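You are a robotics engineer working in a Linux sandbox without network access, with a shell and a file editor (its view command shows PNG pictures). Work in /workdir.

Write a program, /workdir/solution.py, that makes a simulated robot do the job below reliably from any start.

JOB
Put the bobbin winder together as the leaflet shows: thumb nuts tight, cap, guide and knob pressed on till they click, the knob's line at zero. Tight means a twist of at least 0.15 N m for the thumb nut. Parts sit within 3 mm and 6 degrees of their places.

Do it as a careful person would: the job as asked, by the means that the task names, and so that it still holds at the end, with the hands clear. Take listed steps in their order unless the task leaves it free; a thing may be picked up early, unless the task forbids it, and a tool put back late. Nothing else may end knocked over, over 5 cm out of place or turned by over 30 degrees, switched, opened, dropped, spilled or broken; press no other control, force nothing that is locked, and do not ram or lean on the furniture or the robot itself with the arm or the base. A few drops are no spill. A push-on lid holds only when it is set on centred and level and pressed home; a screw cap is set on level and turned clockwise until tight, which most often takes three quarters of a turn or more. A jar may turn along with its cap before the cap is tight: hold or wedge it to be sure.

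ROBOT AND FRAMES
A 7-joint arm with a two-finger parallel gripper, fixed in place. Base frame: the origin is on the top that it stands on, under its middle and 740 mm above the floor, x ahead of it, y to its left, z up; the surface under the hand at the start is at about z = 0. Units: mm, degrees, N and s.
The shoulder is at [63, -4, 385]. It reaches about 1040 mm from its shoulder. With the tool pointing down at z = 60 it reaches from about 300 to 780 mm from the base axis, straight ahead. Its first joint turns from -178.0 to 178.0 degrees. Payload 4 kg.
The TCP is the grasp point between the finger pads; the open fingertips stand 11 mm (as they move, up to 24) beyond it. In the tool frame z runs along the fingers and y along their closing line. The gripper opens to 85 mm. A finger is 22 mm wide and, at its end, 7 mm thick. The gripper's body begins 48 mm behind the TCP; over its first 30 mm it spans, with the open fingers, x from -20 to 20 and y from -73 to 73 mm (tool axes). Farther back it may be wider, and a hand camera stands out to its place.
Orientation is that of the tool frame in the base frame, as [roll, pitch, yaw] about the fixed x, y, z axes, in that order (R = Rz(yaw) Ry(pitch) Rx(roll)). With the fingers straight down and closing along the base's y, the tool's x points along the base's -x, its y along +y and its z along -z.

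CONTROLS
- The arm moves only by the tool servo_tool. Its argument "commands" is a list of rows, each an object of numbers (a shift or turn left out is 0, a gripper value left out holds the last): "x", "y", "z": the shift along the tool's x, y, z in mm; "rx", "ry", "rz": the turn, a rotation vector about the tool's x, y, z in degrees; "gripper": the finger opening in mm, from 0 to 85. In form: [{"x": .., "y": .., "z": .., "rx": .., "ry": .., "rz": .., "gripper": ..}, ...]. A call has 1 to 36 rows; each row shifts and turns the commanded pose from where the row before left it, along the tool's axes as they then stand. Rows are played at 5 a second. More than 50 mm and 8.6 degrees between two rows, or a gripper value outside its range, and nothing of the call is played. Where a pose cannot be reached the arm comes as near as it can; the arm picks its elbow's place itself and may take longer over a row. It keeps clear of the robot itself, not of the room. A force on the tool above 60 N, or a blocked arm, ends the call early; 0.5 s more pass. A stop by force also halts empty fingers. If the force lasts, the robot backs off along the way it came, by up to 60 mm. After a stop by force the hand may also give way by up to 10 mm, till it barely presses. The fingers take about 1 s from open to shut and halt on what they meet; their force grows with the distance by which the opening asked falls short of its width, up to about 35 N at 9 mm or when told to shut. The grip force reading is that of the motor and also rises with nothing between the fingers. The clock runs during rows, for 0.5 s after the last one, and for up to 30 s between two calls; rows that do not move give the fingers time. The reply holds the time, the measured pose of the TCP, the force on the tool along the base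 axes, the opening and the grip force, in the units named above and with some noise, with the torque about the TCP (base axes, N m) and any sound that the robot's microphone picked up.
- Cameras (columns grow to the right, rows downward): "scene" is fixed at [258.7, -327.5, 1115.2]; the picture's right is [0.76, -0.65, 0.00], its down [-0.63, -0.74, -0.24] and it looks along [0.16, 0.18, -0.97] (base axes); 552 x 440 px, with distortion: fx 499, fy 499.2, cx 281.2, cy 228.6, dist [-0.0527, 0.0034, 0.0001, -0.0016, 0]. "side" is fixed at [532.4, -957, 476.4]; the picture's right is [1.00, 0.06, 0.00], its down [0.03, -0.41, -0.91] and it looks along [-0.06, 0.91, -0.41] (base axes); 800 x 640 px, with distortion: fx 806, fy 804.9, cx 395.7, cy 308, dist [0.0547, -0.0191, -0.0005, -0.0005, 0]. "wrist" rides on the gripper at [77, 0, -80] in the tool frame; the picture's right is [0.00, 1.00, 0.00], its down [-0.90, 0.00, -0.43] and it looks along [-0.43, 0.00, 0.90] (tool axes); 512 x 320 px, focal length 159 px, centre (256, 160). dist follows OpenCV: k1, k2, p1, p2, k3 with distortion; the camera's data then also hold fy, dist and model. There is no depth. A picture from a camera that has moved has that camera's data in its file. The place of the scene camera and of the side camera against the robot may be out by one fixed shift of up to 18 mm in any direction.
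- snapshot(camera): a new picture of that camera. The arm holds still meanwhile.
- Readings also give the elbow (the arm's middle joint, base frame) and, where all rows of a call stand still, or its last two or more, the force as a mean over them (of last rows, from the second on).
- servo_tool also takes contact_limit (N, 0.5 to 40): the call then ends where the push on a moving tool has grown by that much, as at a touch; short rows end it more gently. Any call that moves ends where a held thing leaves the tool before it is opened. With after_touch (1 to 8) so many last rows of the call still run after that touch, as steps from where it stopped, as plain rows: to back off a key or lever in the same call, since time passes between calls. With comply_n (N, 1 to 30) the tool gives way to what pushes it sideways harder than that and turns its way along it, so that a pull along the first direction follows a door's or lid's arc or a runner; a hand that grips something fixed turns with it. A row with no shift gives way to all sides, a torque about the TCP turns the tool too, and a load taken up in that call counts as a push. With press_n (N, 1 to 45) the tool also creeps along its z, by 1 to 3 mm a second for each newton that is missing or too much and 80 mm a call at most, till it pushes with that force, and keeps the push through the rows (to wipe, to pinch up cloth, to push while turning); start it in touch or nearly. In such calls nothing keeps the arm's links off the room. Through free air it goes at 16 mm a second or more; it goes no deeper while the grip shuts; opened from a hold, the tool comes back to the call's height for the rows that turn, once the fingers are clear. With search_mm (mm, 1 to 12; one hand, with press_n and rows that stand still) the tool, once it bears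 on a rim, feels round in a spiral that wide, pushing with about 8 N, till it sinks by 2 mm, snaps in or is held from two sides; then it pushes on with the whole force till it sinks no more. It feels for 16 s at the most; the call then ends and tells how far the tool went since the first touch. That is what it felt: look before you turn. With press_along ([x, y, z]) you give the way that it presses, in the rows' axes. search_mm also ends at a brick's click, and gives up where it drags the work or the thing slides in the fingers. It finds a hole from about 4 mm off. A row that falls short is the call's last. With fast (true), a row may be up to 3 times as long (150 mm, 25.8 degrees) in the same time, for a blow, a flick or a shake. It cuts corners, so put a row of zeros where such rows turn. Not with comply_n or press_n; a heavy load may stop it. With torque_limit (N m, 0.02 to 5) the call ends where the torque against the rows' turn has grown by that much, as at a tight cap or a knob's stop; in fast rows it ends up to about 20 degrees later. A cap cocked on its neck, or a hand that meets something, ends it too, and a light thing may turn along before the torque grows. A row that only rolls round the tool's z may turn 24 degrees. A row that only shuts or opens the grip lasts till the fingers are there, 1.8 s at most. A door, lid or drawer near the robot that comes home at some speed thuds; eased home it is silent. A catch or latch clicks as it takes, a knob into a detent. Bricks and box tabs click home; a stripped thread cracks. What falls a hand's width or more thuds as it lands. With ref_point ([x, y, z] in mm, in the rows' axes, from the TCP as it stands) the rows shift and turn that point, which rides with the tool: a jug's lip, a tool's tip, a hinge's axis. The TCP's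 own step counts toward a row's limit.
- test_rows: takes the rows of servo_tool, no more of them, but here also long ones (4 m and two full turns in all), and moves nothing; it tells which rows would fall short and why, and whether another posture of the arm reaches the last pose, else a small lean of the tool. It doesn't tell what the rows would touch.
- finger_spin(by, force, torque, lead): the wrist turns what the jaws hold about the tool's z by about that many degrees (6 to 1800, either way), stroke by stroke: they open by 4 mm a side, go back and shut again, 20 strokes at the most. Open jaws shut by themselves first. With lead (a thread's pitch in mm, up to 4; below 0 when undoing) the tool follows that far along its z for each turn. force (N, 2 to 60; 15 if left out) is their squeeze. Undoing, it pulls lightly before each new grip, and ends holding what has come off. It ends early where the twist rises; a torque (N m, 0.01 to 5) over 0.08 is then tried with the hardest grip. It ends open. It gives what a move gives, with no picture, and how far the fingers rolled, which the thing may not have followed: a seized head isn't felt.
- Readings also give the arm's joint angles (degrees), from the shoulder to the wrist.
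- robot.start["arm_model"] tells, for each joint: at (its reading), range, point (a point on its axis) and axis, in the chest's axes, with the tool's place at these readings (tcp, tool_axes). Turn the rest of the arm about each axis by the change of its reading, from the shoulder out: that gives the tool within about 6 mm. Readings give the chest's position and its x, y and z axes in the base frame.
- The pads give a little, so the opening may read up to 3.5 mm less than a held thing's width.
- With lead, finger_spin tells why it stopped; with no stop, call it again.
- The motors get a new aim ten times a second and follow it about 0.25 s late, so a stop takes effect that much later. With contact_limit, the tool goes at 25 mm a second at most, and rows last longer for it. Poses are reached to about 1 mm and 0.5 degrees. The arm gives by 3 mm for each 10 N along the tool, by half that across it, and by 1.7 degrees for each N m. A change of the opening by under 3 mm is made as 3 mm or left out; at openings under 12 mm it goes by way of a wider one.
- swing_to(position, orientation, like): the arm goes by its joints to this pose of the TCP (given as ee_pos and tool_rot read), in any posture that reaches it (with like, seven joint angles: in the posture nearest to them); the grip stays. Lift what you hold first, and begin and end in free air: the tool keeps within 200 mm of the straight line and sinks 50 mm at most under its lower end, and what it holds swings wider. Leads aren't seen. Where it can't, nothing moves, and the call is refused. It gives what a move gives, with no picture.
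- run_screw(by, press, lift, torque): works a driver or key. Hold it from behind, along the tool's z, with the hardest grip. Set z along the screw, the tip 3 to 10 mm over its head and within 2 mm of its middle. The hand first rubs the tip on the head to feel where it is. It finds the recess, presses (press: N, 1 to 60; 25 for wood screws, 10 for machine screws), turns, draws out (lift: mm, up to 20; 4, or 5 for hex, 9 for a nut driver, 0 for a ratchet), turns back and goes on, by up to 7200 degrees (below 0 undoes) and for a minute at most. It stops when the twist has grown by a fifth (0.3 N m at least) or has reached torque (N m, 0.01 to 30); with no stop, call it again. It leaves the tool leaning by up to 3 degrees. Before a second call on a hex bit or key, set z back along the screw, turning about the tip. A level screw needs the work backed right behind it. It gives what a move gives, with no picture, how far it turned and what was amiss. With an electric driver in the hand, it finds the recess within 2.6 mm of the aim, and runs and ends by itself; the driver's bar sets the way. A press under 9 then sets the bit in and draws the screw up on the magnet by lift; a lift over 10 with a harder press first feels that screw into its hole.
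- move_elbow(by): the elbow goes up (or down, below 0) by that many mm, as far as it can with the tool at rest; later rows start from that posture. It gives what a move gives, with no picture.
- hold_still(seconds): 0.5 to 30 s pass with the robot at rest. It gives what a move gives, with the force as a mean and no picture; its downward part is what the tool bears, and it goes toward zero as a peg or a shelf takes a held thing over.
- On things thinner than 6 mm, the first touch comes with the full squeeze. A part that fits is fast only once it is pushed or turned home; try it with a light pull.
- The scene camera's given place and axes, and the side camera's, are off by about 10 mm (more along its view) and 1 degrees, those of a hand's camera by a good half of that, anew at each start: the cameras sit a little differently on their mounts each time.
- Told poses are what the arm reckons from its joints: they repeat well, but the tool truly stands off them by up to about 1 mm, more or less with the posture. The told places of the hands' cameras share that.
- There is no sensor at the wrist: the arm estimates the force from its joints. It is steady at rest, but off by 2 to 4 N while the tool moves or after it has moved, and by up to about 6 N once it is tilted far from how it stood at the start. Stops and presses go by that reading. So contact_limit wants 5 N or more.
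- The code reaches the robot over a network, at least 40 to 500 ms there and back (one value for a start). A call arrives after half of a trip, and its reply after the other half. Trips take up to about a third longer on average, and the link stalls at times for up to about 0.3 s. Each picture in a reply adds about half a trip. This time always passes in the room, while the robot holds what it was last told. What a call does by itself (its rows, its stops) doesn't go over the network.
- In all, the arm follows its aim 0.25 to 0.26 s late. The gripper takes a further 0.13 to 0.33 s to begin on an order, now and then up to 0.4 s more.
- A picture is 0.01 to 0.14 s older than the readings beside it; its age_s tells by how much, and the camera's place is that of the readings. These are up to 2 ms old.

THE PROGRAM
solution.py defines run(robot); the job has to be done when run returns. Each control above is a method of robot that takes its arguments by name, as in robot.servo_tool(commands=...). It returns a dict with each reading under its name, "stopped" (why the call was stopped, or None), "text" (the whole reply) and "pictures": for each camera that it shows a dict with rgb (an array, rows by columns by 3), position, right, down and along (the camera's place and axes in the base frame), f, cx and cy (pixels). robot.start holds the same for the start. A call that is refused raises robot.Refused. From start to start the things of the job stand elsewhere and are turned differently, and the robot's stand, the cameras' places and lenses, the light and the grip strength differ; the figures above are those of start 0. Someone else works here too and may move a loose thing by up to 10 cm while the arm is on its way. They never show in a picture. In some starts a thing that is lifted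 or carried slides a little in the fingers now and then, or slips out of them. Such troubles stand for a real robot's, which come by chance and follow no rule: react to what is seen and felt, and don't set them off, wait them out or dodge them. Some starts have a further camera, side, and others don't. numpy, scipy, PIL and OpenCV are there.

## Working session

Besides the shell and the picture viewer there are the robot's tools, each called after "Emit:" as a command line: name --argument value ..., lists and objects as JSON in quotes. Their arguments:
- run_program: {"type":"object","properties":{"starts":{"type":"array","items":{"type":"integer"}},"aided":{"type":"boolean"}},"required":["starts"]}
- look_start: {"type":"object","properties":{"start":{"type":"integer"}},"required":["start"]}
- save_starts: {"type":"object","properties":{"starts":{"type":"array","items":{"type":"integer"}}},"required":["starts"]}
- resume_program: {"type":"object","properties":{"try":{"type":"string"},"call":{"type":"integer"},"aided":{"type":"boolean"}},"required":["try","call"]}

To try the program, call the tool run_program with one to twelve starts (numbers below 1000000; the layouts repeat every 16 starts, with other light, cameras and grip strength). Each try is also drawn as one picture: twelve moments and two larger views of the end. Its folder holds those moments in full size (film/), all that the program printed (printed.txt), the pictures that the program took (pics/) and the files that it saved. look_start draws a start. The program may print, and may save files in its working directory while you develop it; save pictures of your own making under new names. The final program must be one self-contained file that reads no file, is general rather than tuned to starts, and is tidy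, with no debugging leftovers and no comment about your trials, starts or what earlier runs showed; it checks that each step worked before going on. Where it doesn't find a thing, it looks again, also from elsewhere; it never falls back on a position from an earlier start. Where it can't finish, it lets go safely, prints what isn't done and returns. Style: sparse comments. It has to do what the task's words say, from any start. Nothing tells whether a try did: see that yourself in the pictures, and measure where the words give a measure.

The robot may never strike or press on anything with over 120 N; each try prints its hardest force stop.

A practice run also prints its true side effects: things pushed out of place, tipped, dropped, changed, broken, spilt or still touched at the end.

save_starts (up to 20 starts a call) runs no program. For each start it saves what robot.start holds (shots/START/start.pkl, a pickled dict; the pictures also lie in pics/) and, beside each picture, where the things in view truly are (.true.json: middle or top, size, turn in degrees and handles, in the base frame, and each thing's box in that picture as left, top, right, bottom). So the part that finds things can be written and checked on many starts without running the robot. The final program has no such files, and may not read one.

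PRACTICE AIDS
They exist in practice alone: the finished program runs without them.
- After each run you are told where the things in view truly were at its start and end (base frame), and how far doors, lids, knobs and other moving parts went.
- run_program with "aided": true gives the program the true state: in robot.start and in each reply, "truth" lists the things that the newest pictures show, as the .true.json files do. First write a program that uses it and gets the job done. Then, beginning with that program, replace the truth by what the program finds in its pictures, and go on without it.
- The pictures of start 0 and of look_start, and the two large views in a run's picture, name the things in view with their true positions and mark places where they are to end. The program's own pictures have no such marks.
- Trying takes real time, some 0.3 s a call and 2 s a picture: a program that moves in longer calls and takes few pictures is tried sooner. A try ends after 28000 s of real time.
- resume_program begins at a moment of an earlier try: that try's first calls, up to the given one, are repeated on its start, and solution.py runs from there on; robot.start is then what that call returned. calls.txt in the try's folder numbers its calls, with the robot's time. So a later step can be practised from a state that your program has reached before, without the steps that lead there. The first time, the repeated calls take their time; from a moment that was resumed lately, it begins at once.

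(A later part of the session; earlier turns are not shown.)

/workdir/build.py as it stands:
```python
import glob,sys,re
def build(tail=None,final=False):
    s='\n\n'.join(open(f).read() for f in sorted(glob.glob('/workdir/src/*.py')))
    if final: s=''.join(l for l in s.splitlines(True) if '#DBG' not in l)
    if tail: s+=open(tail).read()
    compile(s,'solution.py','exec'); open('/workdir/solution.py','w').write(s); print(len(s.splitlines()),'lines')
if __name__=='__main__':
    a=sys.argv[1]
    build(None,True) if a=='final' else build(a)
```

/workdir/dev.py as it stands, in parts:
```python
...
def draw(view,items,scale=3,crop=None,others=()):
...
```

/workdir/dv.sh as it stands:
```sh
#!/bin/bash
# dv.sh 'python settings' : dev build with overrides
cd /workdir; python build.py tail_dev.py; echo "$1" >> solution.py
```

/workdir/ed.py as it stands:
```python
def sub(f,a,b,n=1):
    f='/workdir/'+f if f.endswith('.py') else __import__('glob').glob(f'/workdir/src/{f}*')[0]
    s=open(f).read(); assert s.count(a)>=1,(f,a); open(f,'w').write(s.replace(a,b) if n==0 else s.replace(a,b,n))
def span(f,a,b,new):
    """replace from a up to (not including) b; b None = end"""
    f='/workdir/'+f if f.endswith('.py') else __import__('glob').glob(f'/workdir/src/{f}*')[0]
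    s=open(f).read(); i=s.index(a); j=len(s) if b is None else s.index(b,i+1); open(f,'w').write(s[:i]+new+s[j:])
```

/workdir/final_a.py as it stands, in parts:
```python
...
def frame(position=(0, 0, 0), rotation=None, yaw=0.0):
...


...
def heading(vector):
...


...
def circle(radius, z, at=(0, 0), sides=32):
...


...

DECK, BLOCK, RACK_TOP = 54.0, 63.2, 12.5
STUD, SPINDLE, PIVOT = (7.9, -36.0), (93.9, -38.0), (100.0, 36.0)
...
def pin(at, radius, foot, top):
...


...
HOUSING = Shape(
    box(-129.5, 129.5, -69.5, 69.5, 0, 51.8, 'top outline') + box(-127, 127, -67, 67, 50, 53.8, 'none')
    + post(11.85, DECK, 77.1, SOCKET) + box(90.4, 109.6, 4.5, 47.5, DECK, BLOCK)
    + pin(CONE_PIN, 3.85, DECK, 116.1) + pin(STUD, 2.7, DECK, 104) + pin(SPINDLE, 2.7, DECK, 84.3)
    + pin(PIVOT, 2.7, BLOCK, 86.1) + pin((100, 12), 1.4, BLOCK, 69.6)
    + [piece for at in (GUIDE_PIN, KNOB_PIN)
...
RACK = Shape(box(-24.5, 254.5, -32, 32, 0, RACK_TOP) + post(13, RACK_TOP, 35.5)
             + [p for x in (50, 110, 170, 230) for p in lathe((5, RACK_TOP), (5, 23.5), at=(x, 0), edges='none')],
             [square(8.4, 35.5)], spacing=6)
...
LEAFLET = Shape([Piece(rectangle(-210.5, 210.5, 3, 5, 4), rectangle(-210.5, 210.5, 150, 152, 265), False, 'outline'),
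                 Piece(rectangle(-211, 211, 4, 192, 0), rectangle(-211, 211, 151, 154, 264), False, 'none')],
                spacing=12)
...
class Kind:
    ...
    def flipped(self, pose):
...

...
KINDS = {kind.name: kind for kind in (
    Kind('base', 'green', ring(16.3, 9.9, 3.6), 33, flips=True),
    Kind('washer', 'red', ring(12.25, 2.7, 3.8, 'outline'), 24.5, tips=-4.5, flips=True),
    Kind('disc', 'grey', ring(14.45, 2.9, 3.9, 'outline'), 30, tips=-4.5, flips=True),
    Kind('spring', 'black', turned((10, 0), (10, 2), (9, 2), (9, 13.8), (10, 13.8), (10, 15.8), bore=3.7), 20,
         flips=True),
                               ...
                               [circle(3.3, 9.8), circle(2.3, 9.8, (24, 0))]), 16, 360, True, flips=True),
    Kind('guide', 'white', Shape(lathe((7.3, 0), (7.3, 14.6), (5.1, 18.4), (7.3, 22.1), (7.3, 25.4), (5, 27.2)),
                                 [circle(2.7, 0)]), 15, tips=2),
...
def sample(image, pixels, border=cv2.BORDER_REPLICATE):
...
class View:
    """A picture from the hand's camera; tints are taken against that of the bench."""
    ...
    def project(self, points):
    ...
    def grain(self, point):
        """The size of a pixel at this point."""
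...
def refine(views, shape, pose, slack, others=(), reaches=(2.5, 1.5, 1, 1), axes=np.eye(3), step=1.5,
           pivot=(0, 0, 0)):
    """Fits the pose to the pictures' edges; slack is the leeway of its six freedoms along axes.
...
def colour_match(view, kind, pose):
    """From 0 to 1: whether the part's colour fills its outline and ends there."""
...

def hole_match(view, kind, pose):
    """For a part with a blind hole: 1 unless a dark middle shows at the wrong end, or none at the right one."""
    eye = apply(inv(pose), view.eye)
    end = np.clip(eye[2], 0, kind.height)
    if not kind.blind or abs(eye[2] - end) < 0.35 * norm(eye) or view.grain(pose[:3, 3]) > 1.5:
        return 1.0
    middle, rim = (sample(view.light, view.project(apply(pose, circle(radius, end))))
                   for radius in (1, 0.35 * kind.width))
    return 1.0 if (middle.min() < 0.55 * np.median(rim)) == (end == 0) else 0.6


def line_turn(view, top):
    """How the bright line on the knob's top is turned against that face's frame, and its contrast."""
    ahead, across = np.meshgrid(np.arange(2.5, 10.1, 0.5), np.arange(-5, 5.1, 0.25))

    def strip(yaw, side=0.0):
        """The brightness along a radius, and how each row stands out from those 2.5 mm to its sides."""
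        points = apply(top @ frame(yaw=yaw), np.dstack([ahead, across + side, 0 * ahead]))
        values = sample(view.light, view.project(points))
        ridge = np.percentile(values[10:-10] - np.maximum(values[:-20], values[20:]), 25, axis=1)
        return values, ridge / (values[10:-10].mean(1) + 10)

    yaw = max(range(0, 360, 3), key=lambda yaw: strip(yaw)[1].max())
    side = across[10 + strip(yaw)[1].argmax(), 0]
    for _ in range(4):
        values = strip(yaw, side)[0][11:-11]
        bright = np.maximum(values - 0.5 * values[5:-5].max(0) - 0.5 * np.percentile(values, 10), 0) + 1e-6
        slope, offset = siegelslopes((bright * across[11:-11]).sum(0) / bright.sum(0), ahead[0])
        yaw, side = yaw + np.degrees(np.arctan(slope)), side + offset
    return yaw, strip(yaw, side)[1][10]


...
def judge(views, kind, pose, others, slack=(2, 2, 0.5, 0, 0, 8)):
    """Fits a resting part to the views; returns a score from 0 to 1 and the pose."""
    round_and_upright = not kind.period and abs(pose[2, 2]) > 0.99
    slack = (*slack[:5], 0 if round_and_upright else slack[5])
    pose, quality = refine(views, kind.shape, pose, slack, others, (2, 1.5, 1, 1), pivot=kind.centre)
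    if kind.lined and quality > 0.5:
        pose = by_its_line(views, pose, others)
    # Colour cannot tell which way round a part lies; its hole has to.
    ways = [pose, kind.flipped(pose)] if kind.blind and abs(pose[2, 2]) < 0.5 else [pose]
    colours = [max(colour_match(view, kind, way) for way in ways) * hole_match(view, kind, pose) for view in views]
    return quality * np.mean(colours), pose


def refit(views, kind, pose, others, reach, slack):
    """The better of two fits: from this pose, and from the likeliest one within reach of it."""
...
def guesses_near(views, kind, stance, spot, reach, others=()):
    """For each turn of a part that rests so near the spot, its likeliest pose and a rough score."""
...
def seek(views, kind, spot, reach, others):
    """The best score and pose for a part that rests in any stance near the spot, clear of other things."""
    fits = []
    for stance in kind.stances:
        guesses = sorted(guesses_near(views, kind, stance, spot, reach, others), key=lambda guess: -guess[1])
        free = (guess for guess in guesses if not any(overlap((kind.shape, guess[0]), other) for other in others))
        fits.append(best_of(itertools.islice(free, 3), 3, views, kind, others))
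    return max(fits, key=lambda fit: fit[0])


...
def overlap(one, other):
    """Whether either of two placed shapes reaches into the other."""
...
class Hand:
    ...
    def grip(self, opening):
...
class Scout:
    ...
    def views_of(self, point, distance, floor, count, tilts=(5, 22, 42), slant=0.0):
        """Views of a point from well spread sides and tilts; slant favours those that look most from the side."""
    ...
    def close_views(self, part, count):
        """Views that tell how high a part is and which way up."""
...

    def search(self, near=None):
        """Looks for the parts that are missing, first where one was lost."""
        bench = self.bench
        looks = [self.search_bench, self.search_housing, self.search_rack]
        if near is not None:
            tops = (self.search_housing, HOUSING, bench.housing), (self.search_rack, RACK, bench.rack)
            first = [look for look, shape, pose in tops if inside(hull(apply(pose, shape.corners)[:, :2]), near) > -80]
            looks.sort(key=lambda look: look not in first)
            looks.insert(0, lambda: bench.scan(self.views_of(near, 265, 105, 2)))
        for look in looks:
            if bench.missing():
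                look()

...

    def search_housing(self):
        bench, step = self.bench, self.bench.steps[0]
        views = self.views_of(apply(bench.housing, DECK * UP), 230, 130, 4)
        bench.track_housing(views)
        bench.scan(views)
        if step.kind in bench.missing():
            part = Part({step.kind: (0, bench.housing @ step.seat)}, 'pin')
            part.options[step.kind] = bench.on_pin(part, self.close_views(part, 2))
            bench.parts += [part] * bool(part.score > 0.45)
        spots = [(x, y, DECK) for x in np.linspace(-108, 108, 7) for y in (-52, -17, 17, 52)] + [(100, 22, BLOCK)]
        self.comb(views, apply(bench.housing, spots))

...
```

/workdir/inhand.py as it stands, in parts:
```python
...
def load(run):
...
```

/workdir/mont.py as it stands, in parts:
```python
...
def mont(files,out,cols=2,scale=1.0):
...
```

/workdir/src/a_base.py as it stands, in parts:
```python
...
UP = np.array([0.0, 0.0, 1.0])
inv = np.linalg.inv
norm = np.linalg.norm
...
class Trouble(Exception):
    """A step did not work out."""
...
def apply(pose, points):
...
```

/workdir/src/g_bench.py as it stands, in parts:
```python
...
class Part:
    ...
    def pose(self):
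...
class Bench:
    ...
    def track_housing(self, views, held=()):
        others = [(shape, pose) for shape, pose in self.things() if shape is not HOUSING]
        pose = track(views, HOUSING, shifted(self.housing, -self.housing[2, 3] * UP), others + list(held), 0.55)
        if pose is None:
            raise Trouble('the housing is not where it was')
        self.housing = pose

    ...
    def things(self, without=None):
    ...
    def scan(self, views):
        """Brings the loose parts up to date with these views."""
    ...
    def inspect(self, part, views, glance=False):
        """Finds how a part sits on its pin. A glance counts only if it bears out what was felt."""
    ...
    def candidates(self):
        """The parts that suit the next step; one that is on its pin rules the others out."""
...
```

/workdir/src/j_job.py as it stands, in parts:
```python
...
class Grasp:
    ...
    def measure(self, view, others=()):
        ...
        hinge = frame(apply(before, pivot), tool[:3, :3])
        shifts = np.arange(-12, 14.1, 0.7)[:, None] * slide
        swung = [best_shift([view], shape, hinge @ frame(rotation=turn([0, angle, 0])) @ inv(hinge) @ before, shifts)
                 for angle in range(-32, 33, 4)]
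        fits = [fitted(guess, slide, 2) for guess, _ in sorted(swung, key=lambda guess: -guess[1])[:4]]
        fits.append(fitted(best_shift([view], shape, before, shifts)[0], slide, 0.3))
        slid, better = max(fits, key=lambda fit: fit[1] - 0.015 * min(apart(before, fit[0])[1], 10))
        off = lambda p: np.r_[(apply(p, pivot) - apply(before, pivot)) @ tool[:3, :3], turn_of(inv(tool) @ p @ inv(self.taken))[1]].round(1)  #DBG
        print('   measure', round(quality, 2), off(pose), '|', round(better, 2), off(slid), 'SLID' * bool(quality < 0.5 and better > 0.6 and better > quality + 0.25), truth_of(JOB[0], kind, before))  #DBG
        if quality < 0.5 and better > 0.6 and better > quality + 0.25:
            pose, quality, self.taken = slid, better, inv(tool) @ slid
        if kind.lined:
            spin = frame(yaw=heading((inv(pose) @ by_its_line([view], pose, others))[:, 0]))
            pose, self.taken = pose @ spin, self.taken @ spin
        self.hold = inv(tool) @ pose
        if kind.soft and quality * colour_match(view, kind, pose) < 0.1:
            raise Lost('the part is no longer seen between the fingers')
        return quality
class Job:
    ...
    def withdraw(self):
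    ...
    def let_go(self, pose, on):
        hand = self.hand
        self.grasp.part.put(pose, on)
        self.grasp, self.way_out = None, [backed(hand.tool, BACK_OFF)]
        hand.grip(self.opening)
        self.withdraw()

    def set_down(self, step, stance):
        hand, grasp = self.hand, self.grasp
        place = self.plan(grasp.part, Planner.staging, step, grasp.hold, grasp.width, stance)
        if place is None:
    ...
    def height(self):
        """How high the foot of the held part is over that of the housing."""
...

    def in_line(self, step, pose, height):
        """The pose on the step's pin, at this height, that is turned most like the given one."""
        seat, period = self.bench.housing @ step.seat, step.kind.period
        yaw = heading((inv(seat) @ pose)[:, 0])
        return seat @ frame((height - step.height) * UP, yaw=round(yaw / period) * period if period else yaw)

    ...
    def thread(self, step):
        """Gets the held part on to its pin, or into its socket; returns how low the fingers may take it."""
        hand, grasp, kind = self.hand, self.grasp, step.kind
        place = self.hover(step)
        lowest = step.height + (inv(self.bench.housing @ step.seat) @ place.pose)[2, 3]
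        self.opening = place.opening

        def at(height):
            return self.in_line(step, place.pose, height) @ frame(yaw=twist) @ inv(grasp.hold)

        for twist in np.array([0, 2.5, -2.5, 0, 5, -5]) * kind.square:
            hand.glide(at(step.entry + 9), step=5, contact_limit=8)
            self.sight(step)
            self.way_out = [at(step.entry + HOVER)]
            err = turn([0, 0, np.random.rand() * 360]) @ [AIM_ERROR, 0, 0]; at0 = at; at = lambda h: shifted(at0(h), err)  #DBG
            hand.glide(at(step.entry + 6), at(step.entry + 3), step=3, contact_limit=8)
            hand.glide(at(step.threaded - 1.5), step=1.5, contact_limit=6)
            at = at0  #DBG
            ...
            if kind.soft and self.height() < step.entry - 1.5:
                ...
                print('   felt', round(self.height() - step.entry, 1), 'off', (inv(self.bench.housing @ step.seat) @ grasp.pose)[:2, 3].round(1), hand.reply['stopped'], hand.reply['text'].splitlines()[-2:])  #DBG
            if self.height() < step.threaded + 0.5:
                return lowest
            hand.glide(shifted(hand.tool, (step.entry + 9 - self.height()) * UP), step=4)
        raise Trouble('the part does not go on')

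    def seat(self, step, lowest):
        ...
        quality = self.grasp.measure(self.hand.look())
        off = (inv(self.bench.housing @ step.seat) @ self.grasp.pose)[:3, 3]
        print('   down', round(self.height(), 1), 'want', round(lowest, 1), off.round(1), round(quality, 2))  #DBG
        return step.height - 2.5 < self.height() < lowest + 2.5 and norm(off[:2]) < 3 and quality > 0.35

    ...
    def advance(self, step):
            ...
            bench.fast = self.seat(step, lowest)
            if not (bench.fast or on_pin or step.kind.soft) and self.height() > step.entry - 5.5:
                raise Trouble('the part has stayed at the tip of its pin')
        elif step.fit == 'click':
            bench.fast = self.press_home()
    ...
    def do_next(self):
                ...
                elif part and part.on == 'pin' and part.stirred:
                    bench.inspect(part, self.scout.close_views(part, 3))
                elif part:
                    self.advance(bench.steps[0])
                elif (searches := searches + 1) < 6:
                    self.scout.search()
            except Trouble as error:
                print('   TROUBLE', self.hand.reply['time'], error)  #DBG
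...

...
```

View /workdir/v/a.png

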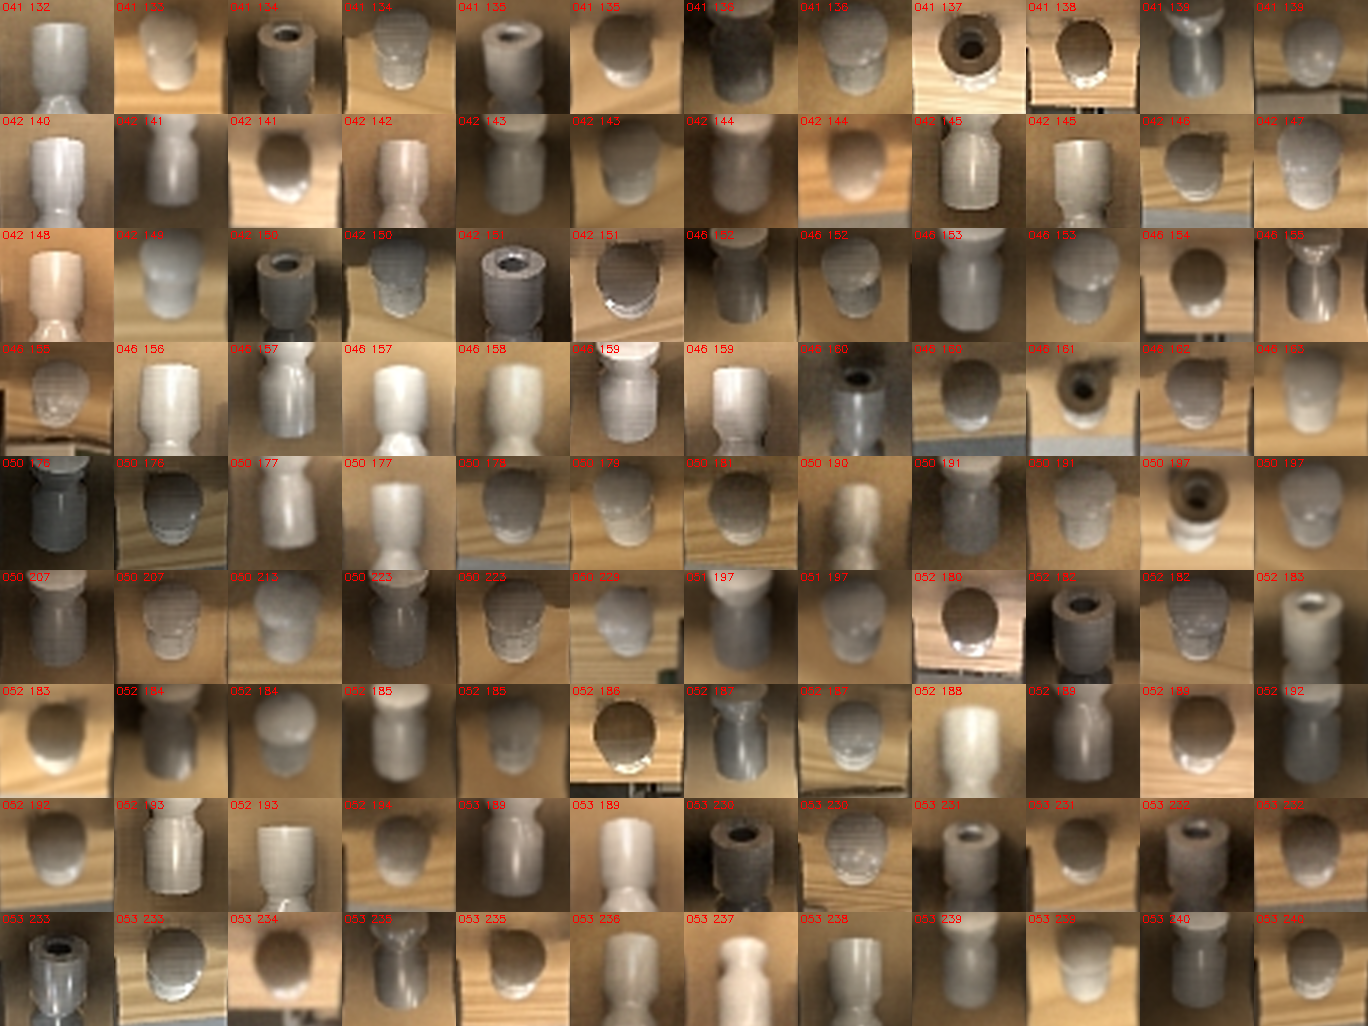

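```bash
cd /workdir; cat src/a_base.py | sed -n 1,45p; cat > e11.py <<'E'
from ed import *
span('e','def hole_match(view, kind, pose):','def line_turn(','''def ends_match(view, kind, pose):
    """For a part with a blind hole: 1 unless that hole, or the guide's neck, shows at the wrong end."""
    if not kind.blind or view.grain(pose[:3, 3]) > 1.5:
        return 1.0
    eye = apply(inv(pose), view.eye)
    end, side = np.clip(eye[2], 0, kind.height), np.cross(UP, eye - kind.centre) / norm(eye - kind.centre)
    if kind.name == 'guide' and norm(side) > 0.7 and pose[2, 3] < DECK - 8:
        flanks = np.outer([6.4, -6.4], side / norm(side))
        neck, body = (sample(view.tint[..., 1], view.project(apply(pose, flanks + z * UP))).mean()
                      for z in (NECK, kind.height - NECK))
        return 1.0 if neck < body else 0.6
    if abs(eye[2] - end) < 0.35 * norm(eye):
        return 1.0
    middle, rim = (sample(view.light, view.project(apply(pose, circle(radius, end))))
                   for radius in (1, 0.35 * kind.width))
    return 1.0 if (middle.min() < 0.55 * np.median(rim)) == (end == 0) else 0.6


''')
sub('e','hole_match(view, kind, pose) for view','ends_match(view, kind, pose) for view')
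sub('e',"# Colour cannot tell which way round a part lies; its hole has to.","# Colour cannot tell which way round a part lies; its ends have to.")
sub('c',"DECK, BLOCK, RACK_TOP = 54.0, 63.2, 12.5","DECK, BLOCK, RACK_TOP, NECK = 54.0, 63.2, 12.5, 18.4")
sub('c',"(5.1, 18.4)","(5.1, NECK)")
sub('j',"""        if quality < 0.5 and better > 0.6 and better > quality + 0.25:""","""        if quality < 0.5 and better > 0.6 and better > quality + 0.2:""")
sub('j',"'SLID' * bool(quality < 0.5 and better > 0.6 and better > quality + 0.25)","'SLID' * bool(quality < 0.5 and better > 0.6 and better > quality + 0.2)")
sub('j','''    def in_line(self, step, pose, height):
''','''    def offset(self, step):
        """How far the foot of the held part is beside the step's pin."""
        return norm((inv(self.bench.housing @ step.seat) @ self.grasp.pose)[:2, 3])

    def in_line(self, step, pose, height):
''')
sub('j','''            if self.height() < step.threaded + 0.5:
                return lowest
''','''            if self.height() < step.threaded + 0.5 and self.offset(step) < 4.3:
                return lowest
''')
sub('j','''        off = (inv(self.bench.housing @ step.seat) @ self.grasp.pose)[:3, 3]
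''','''        off = (inv(self.bench.housing @ step.seat) @ self.grasp.pose)[:3, 3]  #DBG
''')
sub('j','''and norm(off[:2]) < 3 and quality > 0.35''','''and self.offset(step) < 3 and quality > 0.35''')
sub('j','''            if not (bench.fast or on_pin or step.kind.soft) and self.height() > step.entry - 5.5:
                raise Trouble('the part has stayed at the tip of its pin')
''','''            if not (bench.fast or on_pin or step.kind.soft or step.height - 7 < self.height() < step.entry - 5.5):
                raise Trouble('the part has stayed at the tip of its pin, or has missed it')
''')
sub('g',"raise Trouble('the housing is not where it was')","raise Astray('the housing is not where it was')")
sub('h','''    def search(self, near=None):
        """Looks for the parts that are missing, first where one was lost."""
        bench = self.bench
        looks = [self.search_bench, self.search_housing, self.search_rack]
''','''    def search(self, near=None, repeat=0):
        """Looks for the parts that are missing, first where one was lost; each repeat begins elsewhere."""
        bench = self.bench
        looks = list(np.roll([self.search_bench, self.search_housing, self.search_rack], -repeat))
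''')
sub('h','''    def search_housing(self):
        bench, step = self.bench, self.bench.steps[0]
        views = self.views_of(apply(bench.housing, DECK * UP), 230, 130, 4)
        bench.track_housing(views)
        bench.scan(views)
''','''    def look_over_housing(self):
        views = self.views_of(apply(self.bench.housing, DECK * UP), 230, 130, 4)
        self.bench.track_housing(views)
        return views

    def search_housing(self):
        bench, step, views = self.bench, self.bench.steps[0], self.look_over_housing()
        bench.scan(views)
''')
sub('j','''            hand.grip(self.opening)
            self.withdraw()

    def do_next''','''            hand.grip(self.opening)
            self.withdraw()
        if isinstance(trouble, Astray):
            self.scout.look_over_housing()

    def do_next''')
sub('j','''                    bench.inspect(part, self.scout.close_views(part, 3))
''','''                    bench.inspect(part, self.scout.close_views(part, 3))
                    if not bench.candidates():
                        self.scout.search(part.centre)
''')
sub('j','''                    self.scout.search()
            except''','''                    self.scout.search(repeat=searches - 1)
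            except''')
E
python e11.py; grep -n "class \(Trouble\|Lost\|NoWay\)" -A3 src/a_base.py
```

```text
"""Assembles the bobbin winder in the order of its leaflet.

Parts are found by fitting their outlines to the hand camera's pictures. Lengths are in mm, angles
in degrees, and poses are 4 x 4 matrices in the base frame unless their name says otherwise.
"""
import collections
import copy
import itertools
import re

import cv2
import numpy as np
from scipy.optimize import least_squares, linear_sum_assignment
from scipy.spatial import cKDTree
from scipy.spatial.transform import Rotation
from scipy.stats import siegelslopes

UP = np.array([0.0, 0.0, 1.0])
inv = np.linalg.inv
norm = np.linalg.norm
CHANCE = np.random.default_rng(0)


class Trouble(Exception):
    """A step did not work out."""


class NoWay(Trouble):
    """The arm has no free way to a pose."""


class Lost(Trouble):
    """The part has left the fingers."""


def turn(vector):
    return Rotation.from_rotvec(np.radians(vector)).as_matrix()


def turn_of(matrix):
    return Rotation.from_matrix(matrix[:3, :3]).as_rotvec(degrees=True)


def frame(position=(0, 0, 0), rotation=None, yaw=0.0):
    pose = np.eye(4)
24:class Trouble(Exception):
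25-    """A step did not work out."""
26-
27-
28:class NoWay(Trouble):
29-    """The arm has no free way to a pose."""
30-
31-
32:class Lost(Trouble):
33-    """The part has left the fingers."""
34-
35-
```

```bash
cd /workdir; cat > e12.py <<'E'
from ed import *
sub('a','''    """The part has left the fingers."""
''','''    """The part has left the fingers."""


class Astray(Trouble):
    """The housing is not seen where it should be."""
''')
E
python e12.py; cat > t69.py <<'E'
from dev import *
kind=KINDS['guide']; data=pickle.load(open('guides.pkl','rb')); out=[]
for name,t,vs,p in data:
    V=[View(*a) for a in vs]
    s,q=refit(V,kind,p,[],4,(2,2,.6,0,0,4)); s2=refit(V,kind,kind.flipped(q),[],6,(2,2,.6,0,0,4))[0]
    out.append((round(s-s2,2),round(s,2),name,t))
print(*sorted(out)[:10],sep='\n')
E
OMP_NUM_THREADS=1 timeout 560 python t69.py; ./dv.sh 'pass'; cat ck.py; python ck.py 053_start236 1645; python ck.py 053_start237 1196
```

```text
(np.float64(-0.26), np.float64(0.36), '050_start197', 1244.0)
(np.float64(-0.25), np.float64(0.26), '041_start137', 1142.5)
(np.float64(-0.25), np.float64(0.29), '053_start237', 1219.0)
(np.float64(-0.21), np.float64(0.29), '046_start161', 1195.2)
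(np.float64(0.2), np.float64(0.43), '046_start158', 1299.9)
(np.float64(0.2), np.float64(0.48), '052_start188', 1293.3)
(np.float64(0.25), np.float64(0.56), '053_start234', 1268.3)
(np.float64(0.25), np.float64(0.57), '046_start156', 1129.4)
(np.float64(0.26), np.float64(0.48), '050_start190', 1446.0)
(np.float64(0.26), np.float64(0.62), '053_start235', 1209.1)
2564 lines
"""ck.py RUN t: call number of the checkpoint nearest t"""
import sys,glob,re
run,t=sys.argv[1],float(sys.argv[2])
T=min((float(f[-11:-4]) for f in glob.glob(f'/workdir/runs/{run}/state_*.pkl')),key=lambda a:abs(a-t))
open('/workdir/resume.txt','w').write(run)
L=[l for l in open(f'/workdir/runs/{run}/calls.txt') if 'hold_still' in l]
f=lambda l:float(re.search(r'(\d+\.?\d*) s',l)[1])
print(T,min(L,key=lambda l:abs(f(l)-T)).strip()[:80])
1628.9 796 1628.9 s hold_still
1195.9 559 1195.9 s hold_still
```

Emit:
resume_program --try "053_start237" --call 559

```text
start 237: the program ran to its end; ended at 1745 s after 345 calls; force stops 0; side effects: none; picture: runs/054_start237/film.png
truly, at the start (base frame, mm): winder housing middle [177.0, -438.0, 58.0], turned 8.0 degrees; tension base middle [561.0, -40.0, 5.0], turned -108.0 degrees; felt washer middle [375.0, 34.0, 26.0], turned -88.0 degrees; tension disc middle [373.0, 94.0, 26.0], turned -88.0 degrees; tension disc middle [377.0, -25.0, 26.0], turned -88.0 degrees; felt washer middle [379.0, -85.0, 26.0], turned -88.0 degrees; tension spring middle [79.0, -317.0, 8.0], turned -160.0 degrees; stop lever middle [222.0, -560.0, 5.0], turned -165.0 degrees; drive collar middle [321.0, -255.0, 5.0], turned -82.0 degrees; empty bobbin middle [145.0, -580.0, 6.0], turned -130.0 degrees; felt pad middle [248.0, -245.0, 5.0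], turned 125.0 degrees; cone holder middle [266.0, 207.0, 21.0], turned 56.0 degrees; quilting thread cone middle [456.0, 163.0, 50.0], turned -176.0 degrees; square mast middle [371.0, 144.0, 89.0], turned -88.0 degrees; eyelet bar middle [431.0, -526.0, 14.0], turned 94.0 degrees; thumb nut middle [403.0, -185.0, 7.0], turned 34.0 degrees
truly, at the end (base frame, mm): winder housing middle [177.0, -438.0, 58.0], turned 8.0 degrees; tension base middle [190.0, -472.0, 59.0], turned 80.0 degrees; felt washer middle [191.0, -472.0, 74.0], turned -172.0 degrees; tension disc middle [191.0, -473.0, 71.0], turned -127.0 degrees; tension disc middle [190.0, -473.0, 68.0], turned -172.0 degrees; felt washer middle [190.0, -472.0, 65.0], turned -158.0 degrees; tension spring middle [191.0, -473.0, 84.0], turned 117.0 degrees; stop lever middle [274.0, -407.0, 69.0], turned -82.0 degrees; drive collar middle [276.0, -462.0, 59.0], turned -105.0 degrees; empty bobbin middle [275.0, -461.0, 70.0], turned -47.0 degrees; felt pad middle [81.0, -419.0, 59.0], turned 72.0 degrees; cone holder middle [81.0, -420.0, 84.0], turned 63.0 degrees; quilting thread cone middle [82.0, -420.0, 113.0], turned 72.0 degrees; square mast middle [146.0, -410.0, 129.0], turned -172.0 degrees; eyelet bar middle [145.0, -410.0, 198.0], turned 8.0 degrees; thumb nut middle [271.0, -388.0, 81.0], turned -22.0 degrees
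resume /workdir/runs/053_start237/state_01195.9.pkl 1195.9
left 0 cpu 35
```

```bash
cd /workdir; grep -v "track\|tick" runs/054_start237/log.txt | cut -c1-150 | awk '/^knob/{exit} 1'; python ck.py 053_start236 1645
```

```text
guide t 1197.0 nothing [ 192. -765.    7.] lean 90.0 tilt 55.0 cost 0.5 
   review {'spring': 0.33, 'collar': 0.27, 'bobbin': 0.23, 'guide': 0.36, 'knob': 0.41} [ 194.3 -764.5    7.4]
guide t 1208.2 nothing [ 190. -755.    7.] lean 90.0 tilt 20.0 cost 0.2 stage
   review {'spring': 0.2, 'collar': 0.28, 'bobbin': 0.29, 'guide': 0.73, 'knob': 0.34} [ 189.6 -753.7    7.2]
   near 0.75 [ 0.6  0.2 -0.4] 6.8 
   measure 0.77 [ 0.1 -0.1  0.1  0. ] | 0.79 [-0.2 -0.1  0.5  0. ]  
   measure 0.82 [ 0.2 -0.1  0.2  0. ] | 0.75 [-0.2 -0.1  0.6  0. ]  
   settled 0.61 (array([ 149., -629.,    8.]), np.float64(90.0))  3
guide t 1267.9 nothing [ 149. -629.    8.] lean 90.0 tilt 55.0 cost 1.2 
   review {'guide': 0.58} [ 149.2 -629.1    7.5]
   near 0.54 [ 0.1 -0.2 -0.1] 7.4 
   measure 0.72 [ 0.1 -0.1  0.  -0. ] | 0.91 [-0.6 -0.1  0.4  8. ]  
   measure 0.85 [ 0.  -0.1  0.  -0. ] | 0.85 [ 0.  -0.1 -0.   0. ]  
   measure 0.8 [-0.2 -0.  -0.1  0. ] | 0.83 [-0.2  0.1 -0.3  0.9]  
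   enter 0.0 BLOCKED -2.4 off [0.4 0.3] F [0.1, 0.6, 0.9]
   felt -9.5 off [0.3 0.3] stopped in row 5: it sank and bears again, or is held from two sides; the commanded pose is now the measured one ['chest ax
   press 20 True 55.5
   on pin 0.75 [-0.   0.5  0.6] | 0.77 [-0.   0.6  0.7] 0.0 True 
   leaning 0.14 86
   settled 0.08 (array([449., 196.,  14.]), np.float64(90.0))  3
   gone collar [436. 204.  14.]
1628.9 796 1628.9 s hold_still
```

Emit:
resume_program --try "053_start236" --call 796

```text
start 236: the program ran to its end; ended at 1838 s after 105 calls; force stops 0; side effects: none; picture: runs/055_start236/film.png
truly, at the start (base frame, mm): winder housing middle [438.0, -64.0, 58.0], turned 71.0 degrees; tension base middle [446.0, 364.0, 5.0], turned -159.0 degrees; felt washer middle [251.0, 294.0, 26.0], turned -45.0 degrees; tension disc middle [208.0, 336.0, 26.0], turned -45.0 degrees; tension disc middle [293.0, 251.0, 26.0], turned -45.0 degrees; felt washer middle [336.0, 209.0, 26.0], turned -45.0 degrees; tension spring middle [188.0, 195.0, 8.0], turned -97.0 degrees; stop lever middle [626.0, -135.0, 5.0], turned -99.0 degrees; drive collar middle [585.0, -382.0, 5.0], turned 91.0 degrees; empty bobbin middle [324.0, -259.0, 6.0], turned 9.0 degrees; felt pad middle [240.0, 54.0, 5.0], turned -41.0 degrees; cone holder middle [83.0, 379.0, 21.0], turned 146.0 degrees; quilting thread cone middle [278.0, 478.0, 50.0], turned -75.0 degrees; square mast middle [173.0, 371.0, 89.0], turned -45.0 degrees; eyelet bar middle [724.0, -211.0, 14.0], turned -9.0 degrees; thumb nut middle [130.0, 297.0, 7.0], turned 25.0 degrees
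truly, at the end (base frame, mm): winder housing middle [438.0, -64.0, 58.0], turned 71.0 degrees; tension base middle [475.0, -68.0, 59.0], turned 151.0 degrees; felt washer middle [474.0, -68.0, 74.0], turned -111.0 degrees; tension disc middle [475.0, -69.0, 71.0], turned -50.0 degrees; tension disc middle [474.0, -68.0, 68.0], turned -95.0 degrees; felt washer middle [475.0, -69.0, 65.0], turned -80.0 degrees; tension spring middle [475.0, -69.0, 84.0], turned -162.0 degrees; stop lever middle [457.0, 36.0, 69.0], turned -20.0 degrees; drive collar middle [504.0, 12.0, 59.0], turned -158.0 degrees; empty bobbin middle [504.0, 12.0, 70.0], turned 49.0 degrees; felt pad middle [377.0, -139.0, 59.0], turned -47.0 degrees; cone holder middle [377.0, -141.0, 84.0], turned 157.0 degrees; quilting thread cone middle [376.0, -140.0, 113.0], turned -167.0 degrees; square mast middle [399.0, -78.0, 129.0], turned -19.0 degrees; eyelet bar middle [399.0, -79.0, 198.0], turned -109.0 degrees; thumb nut middle [474.0, -68.0, 99.0], turned 27.0 degrees
resume /workdir/runs/053_start236/state_01628.9.pkl 1625.1
left 0 cpu 49
```

```bash
cd /workdir; grep -v "track\|tick" runs/055_start236/log.txt | cut -c1-150; grep -n "swing_to" runs/055_start236/trace.txt | cut -c1-170 | awk '{print}' | sed -n 8,26p
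```

```text
mast t 1626.2 nothing [441. 295.   6.] lean 90.0 tilt 45.0 cost 0.4 
   review {'mast': 0.02} [445.4 294.5   5.8]
   gone mast [441. 295.   6.]
   new mast 0.43 [436. 211.   6.] 90.0
   leaning 0.34 83
   settled 0.19 (array([432., 222.,  75.]), np.float64(0.0))  3
   new mast 0.53 [438. 198.   5.] 90.0
   leaning 0.32 86
   settled 0.18 (array([435., 214.,  76.]), np.float64(0.0))  3
   new mast 0.46 [428. 247.   5.] 90.0
   leaning 0.42 84
   settled 0.42 (array([438., 212.,  12.]), np.float64(84.0))  3
mast t 1724.5 nothing [433. 224.   5.] lean 90.0 tilt -45.0 cost 0.2 
   review {'mast': 0.68} [434.  219.7   5.1]
   near 0.71 [ 1.4 -7.6 -0.1] 5.0 
   measure 0.62 [-0.4  0.  -0.3 -0.1] | 0.65 [-0.5  0.1 -0.5 -0.3]  
   measure 0.59 [ 0.1 -0.6  0.1  0.3] | 0.82 [-4.9 -0.6 -3.8  9.9]  
   measure 0.55 [ 0.1 -0.6  0.1  0.3] | 0.58 [-6.3 -0.3 -4.9  0.1]  
   enter 0.0  -6.0 off [ 0.4 -0.3] F [-1.8, -0.6, -2.3]
   measure 0.67 [ 0.1 -0.5  0.1  0.6] | 0.7 [ 1.5 -0.7  1.1  0. ]  
   down 54.4 want 54.1 [-0.4  0.3  0.4] 0.67
   on pin 0.84 [ 0.1 -0.  -1.2] | 0.84 [-1.   0.1 -0.4] 1.0 True 
bar t 1787.3 nothing [ 723. -212.   13.] lean 0.0 tilt 10.0 cost 0.1 
   review {'base': 0.39, 'bar': 0.66} [ 723.  -211.6   13.1]
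   near 0.55 [-0.1  0.2 -0.5] -0.7 
   measure 0.61 [ 0.1 -0.2  0.1 -0.1] | 0.65 [-0.  -0.2  0.2 -1.5]  
   measure 0.56 [ 0.   0.2  0.  -0.3] | 0.58 [ 0.   0.2 -0.1 -1.2]  
   measure 0.58 [ 0.1  0.3  0.1 -0.1] | 0.6 [-0.1  0.3  0.2 -0.9]  
   enter 0.0  -6.5 off [-0.2 -0.1] F [-0.4, -0.4, -0.9]
   measure 0.55 [ 0.1  0.3  0.1 -0.1] | 0.63 [ 0.1 -0.1 -0.2 -2.3]  
   down 185.4 want 186.0 [-0.  -0.4 -0.6] 0.55
   on pin 0.73 [-0.1 -0.3 -0.8] | 0.76 [-0.5 -0.5 -1.5] 2.0 True 
12:1653.8 swing_to 0 {} [417.1, 275.2, 127.0] F [-1.7, -0.6, -0.3] M [0.25, -0.17, 0.12] gap 26.7 0.0 None [] [51, 52, -1, 88, 25, 62, 32]
14:1658.9 swing_to 0 {} [371.0, 227.5, 127.6] F [-0.3, -1.3, 2.5] M [0.26, 0.03, 0.18] gap 26.7 0.0 None [] [57, 40, -1, 130, 82, 28, 24]
16:1675.9 swing_to 0 {} [372.7, 214.7, 126.0] F [-0.7, -0.6, 2.5] M [0.1, -0.13, 0.17] gap 26.7 0.2 None [] [55, 40, -1, 131, 86, 28, 20]
18:1679.7 swing_to 0 {} [442.0, 222.0, 137.0] F [-1.6, -2.5, 1.0] M [0.35, -0.08, 0.27] gap 26.7 0.1 None [] [52, 46, -1, 110, 56, 44, 26]
19:1682.1 swing_to 0 {} [419.5, 262.6, 125.9] F [-1.3, -1.8, -0.4] M [0.35, -0.18, 0.1] gap 26.7 0.1 None [] [50, 52, -1, 90, 25, 60, 33]
21:1685.5 swing_to 0 {} [408.7, 255.8, 276.2] F [0.2, 0.4, -0.4] M [0.09, 0.11, 0.04] gap 26.7 0.0 None [] [49, 37, -3, 87, 23, 77, 40]
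22:1690.3 swing_to 0 {} [473.4, 153.8, 276.0] F [-0.2, 0.0, -3.3] M [0.09, 0.09, 0.06] gap 26.7 0.1 None [] [6, 38, 0, 84, -20, 79, -39]
23:1691.9 swing_to 0 {} [493.2, 161.1, 126.3] F [1.6, -1.2, -2.6] M [0.45, 0.45, 0.03] gap 26.7 0.1 None [] [7, 54, 0, 84, -22, 64, -33]
25:1709.3 swing_to 0 {} [469.6, 178.0, 126.2] F [1.5, -0.2, -2.8] M [0.22, 0.2, 0.08] gap 26.7 0.1 None [] [5, 48, -1, 99, -33, 50, -40]
27:1712.9 swing_to 0 {} [457.2, 173.0, 276.0] F [2.0, -0.2, -2.7] M [0.36, 0.26, 0.09] gap 26.7 0.1 None [] [5, 32, -1, 96, -27, 67, -52]
28:1717.7 swing_to 0 {} [412.2, 280.3, 276.7] F [-1.1, 0.8, -2.1] M [-0.18, 0.0, 0.12] gap 26.7 0.0 None [] [48, 43, -1, 74, 15, 87, 28]
29:1719.4 swing_to 0 {} [435.8, 299.4, 125.8] F [-1.0, -1.0, -0.8] M [0.09, -0.06, 0.25] gap 26.7 0.1 None [] [47, 58, -1, 72, 16, 74, 24]
31:1723.4 swing_to 0 {} [375.0, 269.3, 126.2] F [0.1, -2.2, 2.2] M [0.42, 0.21, 0.25] gap 26.7 0.1 None [] [60, 44, -1, 113, 48, 39, 38]
34:1743.9 swing_to 0 {} [410.1, 329.4, 79.6] F [-1.9, -1.9, 1.1] M [0.44, -0.05, 0.24] gap 26.7 0.1 None [] [61, 72, 1, 63, 27, 84, 29]
43:1760.4 swing_to 0 {} [379.9, 288.5, 333.3] F [-1.2, -1.7, -0.8] M [0.33, -0.02, 0.2] gap 12.1 27.0 None [] [61, 44, -1, 72, 28, 100, 37]
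44:1770.3 swing_to 0 {} [404.7, -59.5, 233.4] F [-1.3, -0.6, -3.2] M [-0.17, 0.18, 0.36] gap 12.1 26.8 None [] [40, 42, 32, 107, 19, 62, -134]
58:1793.0 swing_to 0 {} [567.9, -55.5, 138.6] F [-0.6, 0.0, -1.7] M [0.12, 0.01, 0.08] gap 37.2 0.1 None [] [12, 52, 15, 82, 7, 57, -62]
59:1797.5 swing_to 0 {} [706.9, -209.4, 106.7] F [1.2, -0.3, -0.4] M [0.13, 0.16, 0.11] gap 37.2 0.1 None [] [-19, 61, -1, 64, -1, 46, 10]
68:1818.2 swing_to 0 {} [398.1, -77.7, 261.7] F [-0.4, -1.9, -0.6] M [0.42, 0.09, 0.08] gap 22.0 26.7 None [] [-3, 18, 2, 116, 12, 49, -113]
```

```bash
cd /workdir; cat > t70.py <<'E'
from inhand import *
LOG,state=load('055_start236'); kind=KINDS['mast']
i=next(i for i,e in enumerate(LOG) if e['hold'] is not None); true=LOG[i-1]['tool']@frame([0,0,4])@LOG[i]['taken']; print(apply(true,kind.centre),true[:3,2])
ims=[]
for e in LOG[1:i]:
    v=e['view'](); s,p=judge([v],kind,true,[]); 
    print(e['time'],round(s,2),round(colour_match(v,kind,p),2),round(refine([v],kind.shape,p,(.1,.1,0,0,0,0))[1],2),round(v.grain(p[:3,3]),2))
    ims.append(draw(v,[],2,(apply(true,kind.centre),65)))
mont(ims,'v/a.png',5)
V=[e['view']() for e in LOG[1:i]]
for a in (1,4,7):
    vs=V[a:a+3]; print('true',judge(vs,kind,true,[])[0])
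    g=sorted(guesses_near(vs,kind,'lying',np.r_[apply(true,kind.centre)[:2],0],16),key=lambda g:-g[1])[:4]
    print([(round(s,2),apply(p,kind.centre).round().tolist(),round(heading(p[:,2])%180),round(judge(vs,kind,p,[])[0],2)) for p,s in g],heading(true[:,2])%180)
E
OMP_NUM_THREADS=1 timeout 560 python t70.py
```

```text
[434.88 218.97   4.18] [-0.22  0.98 -0.  ]
1636.0 0.67 0.88 0.75 1.28
1645.2 0.57 0.88 0.65 1.11
1654.9 0.72 0.97 0.74 1.77
1660.0 0.61 0.89 0.68 1.61
1677.1 0.6 0.88 0.67 1.57
1683.2 0.64 0.94 0.69 1.7
1693.0 0.26 0.54 0.47 1.21
1710.5 0.51 0.81 0.65 0.99
1720.5 0.71 0.99 0.7 1.83
1724.5 0.61 0.91 0.67 1.77
1745.0 0.71 1.0 0.71 1.9
1750.2 0.58 0.84 0.69 1.47
true 0.6095556603424437
[(np.float32(0.46), [436.0, 212.0, 6.0], 106, np.float64(0.66)), (np.float32(0.41), [438.0, 212.0, 6.0], 98, np.float64(0.41)), (np.float32(0.38), [448.0, 215.0, 6.0], 114, np.float64(0.18)), (np.float32(0.38), [448.0, 226.0, 6.0], 70, np.float64(0.1))] 102.56907272953406
true 0.45788289709155017
[(np.float32(0.44), [435.0, 211.0, 6.0], 106, np.float64(0.55)), (np.float32(0.42), [437.0, 213.0, 6.0], 98, np.float64(0.44)), (np.float32(0.39), [449.0, 216.0, 6.0], 114, np.float64(0.16)), (np.float32(0.38), [450.0, 215.0, 6.0], 90, np.float64(0.12))] 102.56907272953406
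true 0.5152348476309927
[(np.float32(0.48), [437.0, 213.0, 6.0], 106, np.float64(0.36)), (np.float32(0.46), [434.0, 219.0, 6.0], 98, np.float64(0.29)), (np.float32(0.4), [448.0, 217.0, 6.0], 114, np.float64(0.15)), (np.float32(0.39), [446.0, 218.0, 6.0], 90, np.float64(0.14))] 102.56907272953406
```

View /workdir/v/a.png

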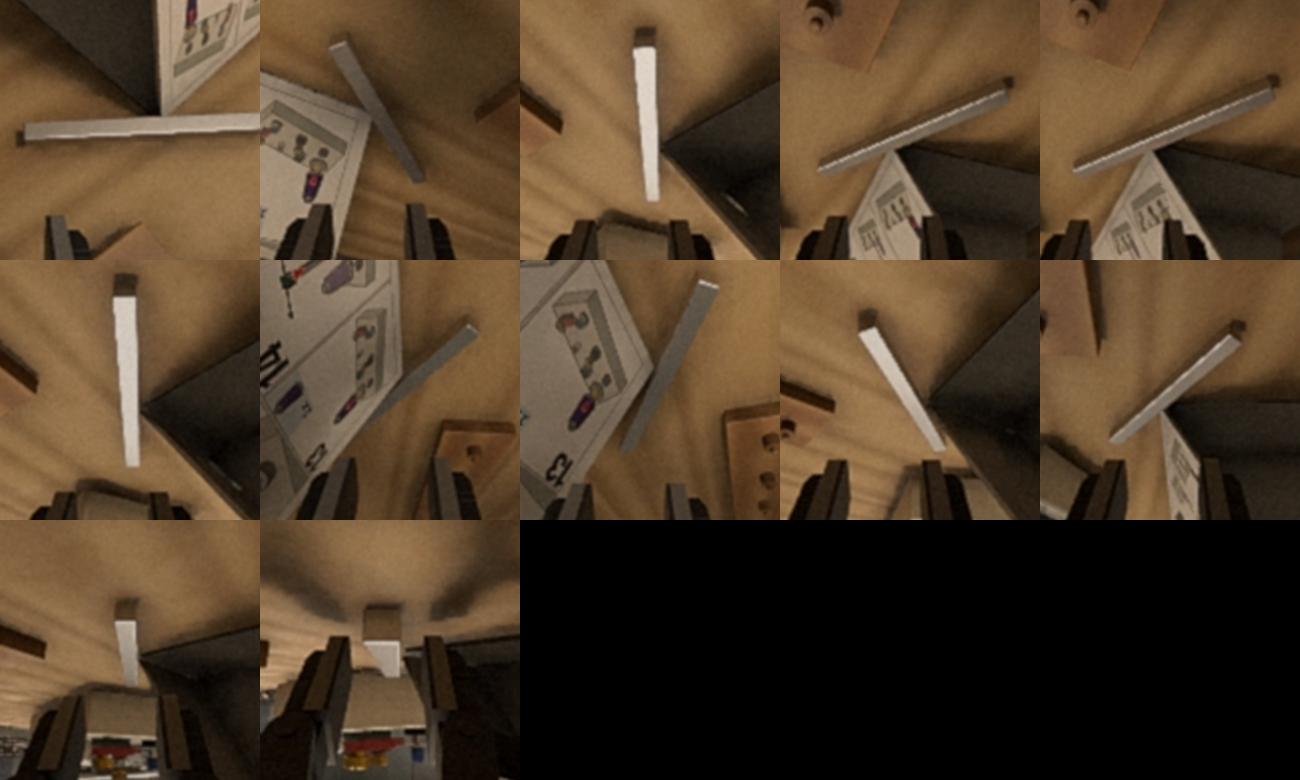

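```bash
cd /workdir; cat > e13.py <<'E'
from ed import *
sub('e','''    fits = []
    for stance in kind.stances:
        guesses = sorted(guesses_near(views, kind, stance, spot, reach, others), key=lambda guess: -guess[1])
        free = (guess for guess in guesses if not any(overlap((kind.shape, guess[0]), other) for other in others))
''','''    fits, solids = [], [other for other in others if other[0] is not LEAFLET]
    for stance in kind.stances:
        guesses = sorted(guesses_near(views, kind, stance, spot, reach, others), key=lambda guess: -guess[1])
        free = (guess for guess in guesses if not any(overlap((kind.shape, guess[0]), other) for other in solids))
''')
sub('e','rests in any stance near the spot, clear of other things.','rests in any stance near the spot, clear of solid things.')
E
python e13.py; cat > t71.py <<'E'
from inhand import *
LOG,state=load('055_start236'); kind=KINDS['mast']
V=[e['view']() for e in LOG[1:13]]; others=[(LEAFLET,state['leaflet']),(RACK,state['rack']),(HOUSING,state['housing'])]
for a,spot in ((1,[436,211,0]),(4,[438,198,0]),(7,[428,247,0])):
    s,p=seek(V[a:a+3],kind,np.array(spot,float),16,others); print(round(s,2),apply(p,kind.centre))
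E
OMP_NUM_THREADS=1 timeout 560 python t71.py; ./dv.sh 'pass'
```

```text
0.53 [435.32 211.91   5.25]
0.59 [435.15 212.37   5.21]
0.47 [431.5  229.72   5.4 ]
2564 lines
```

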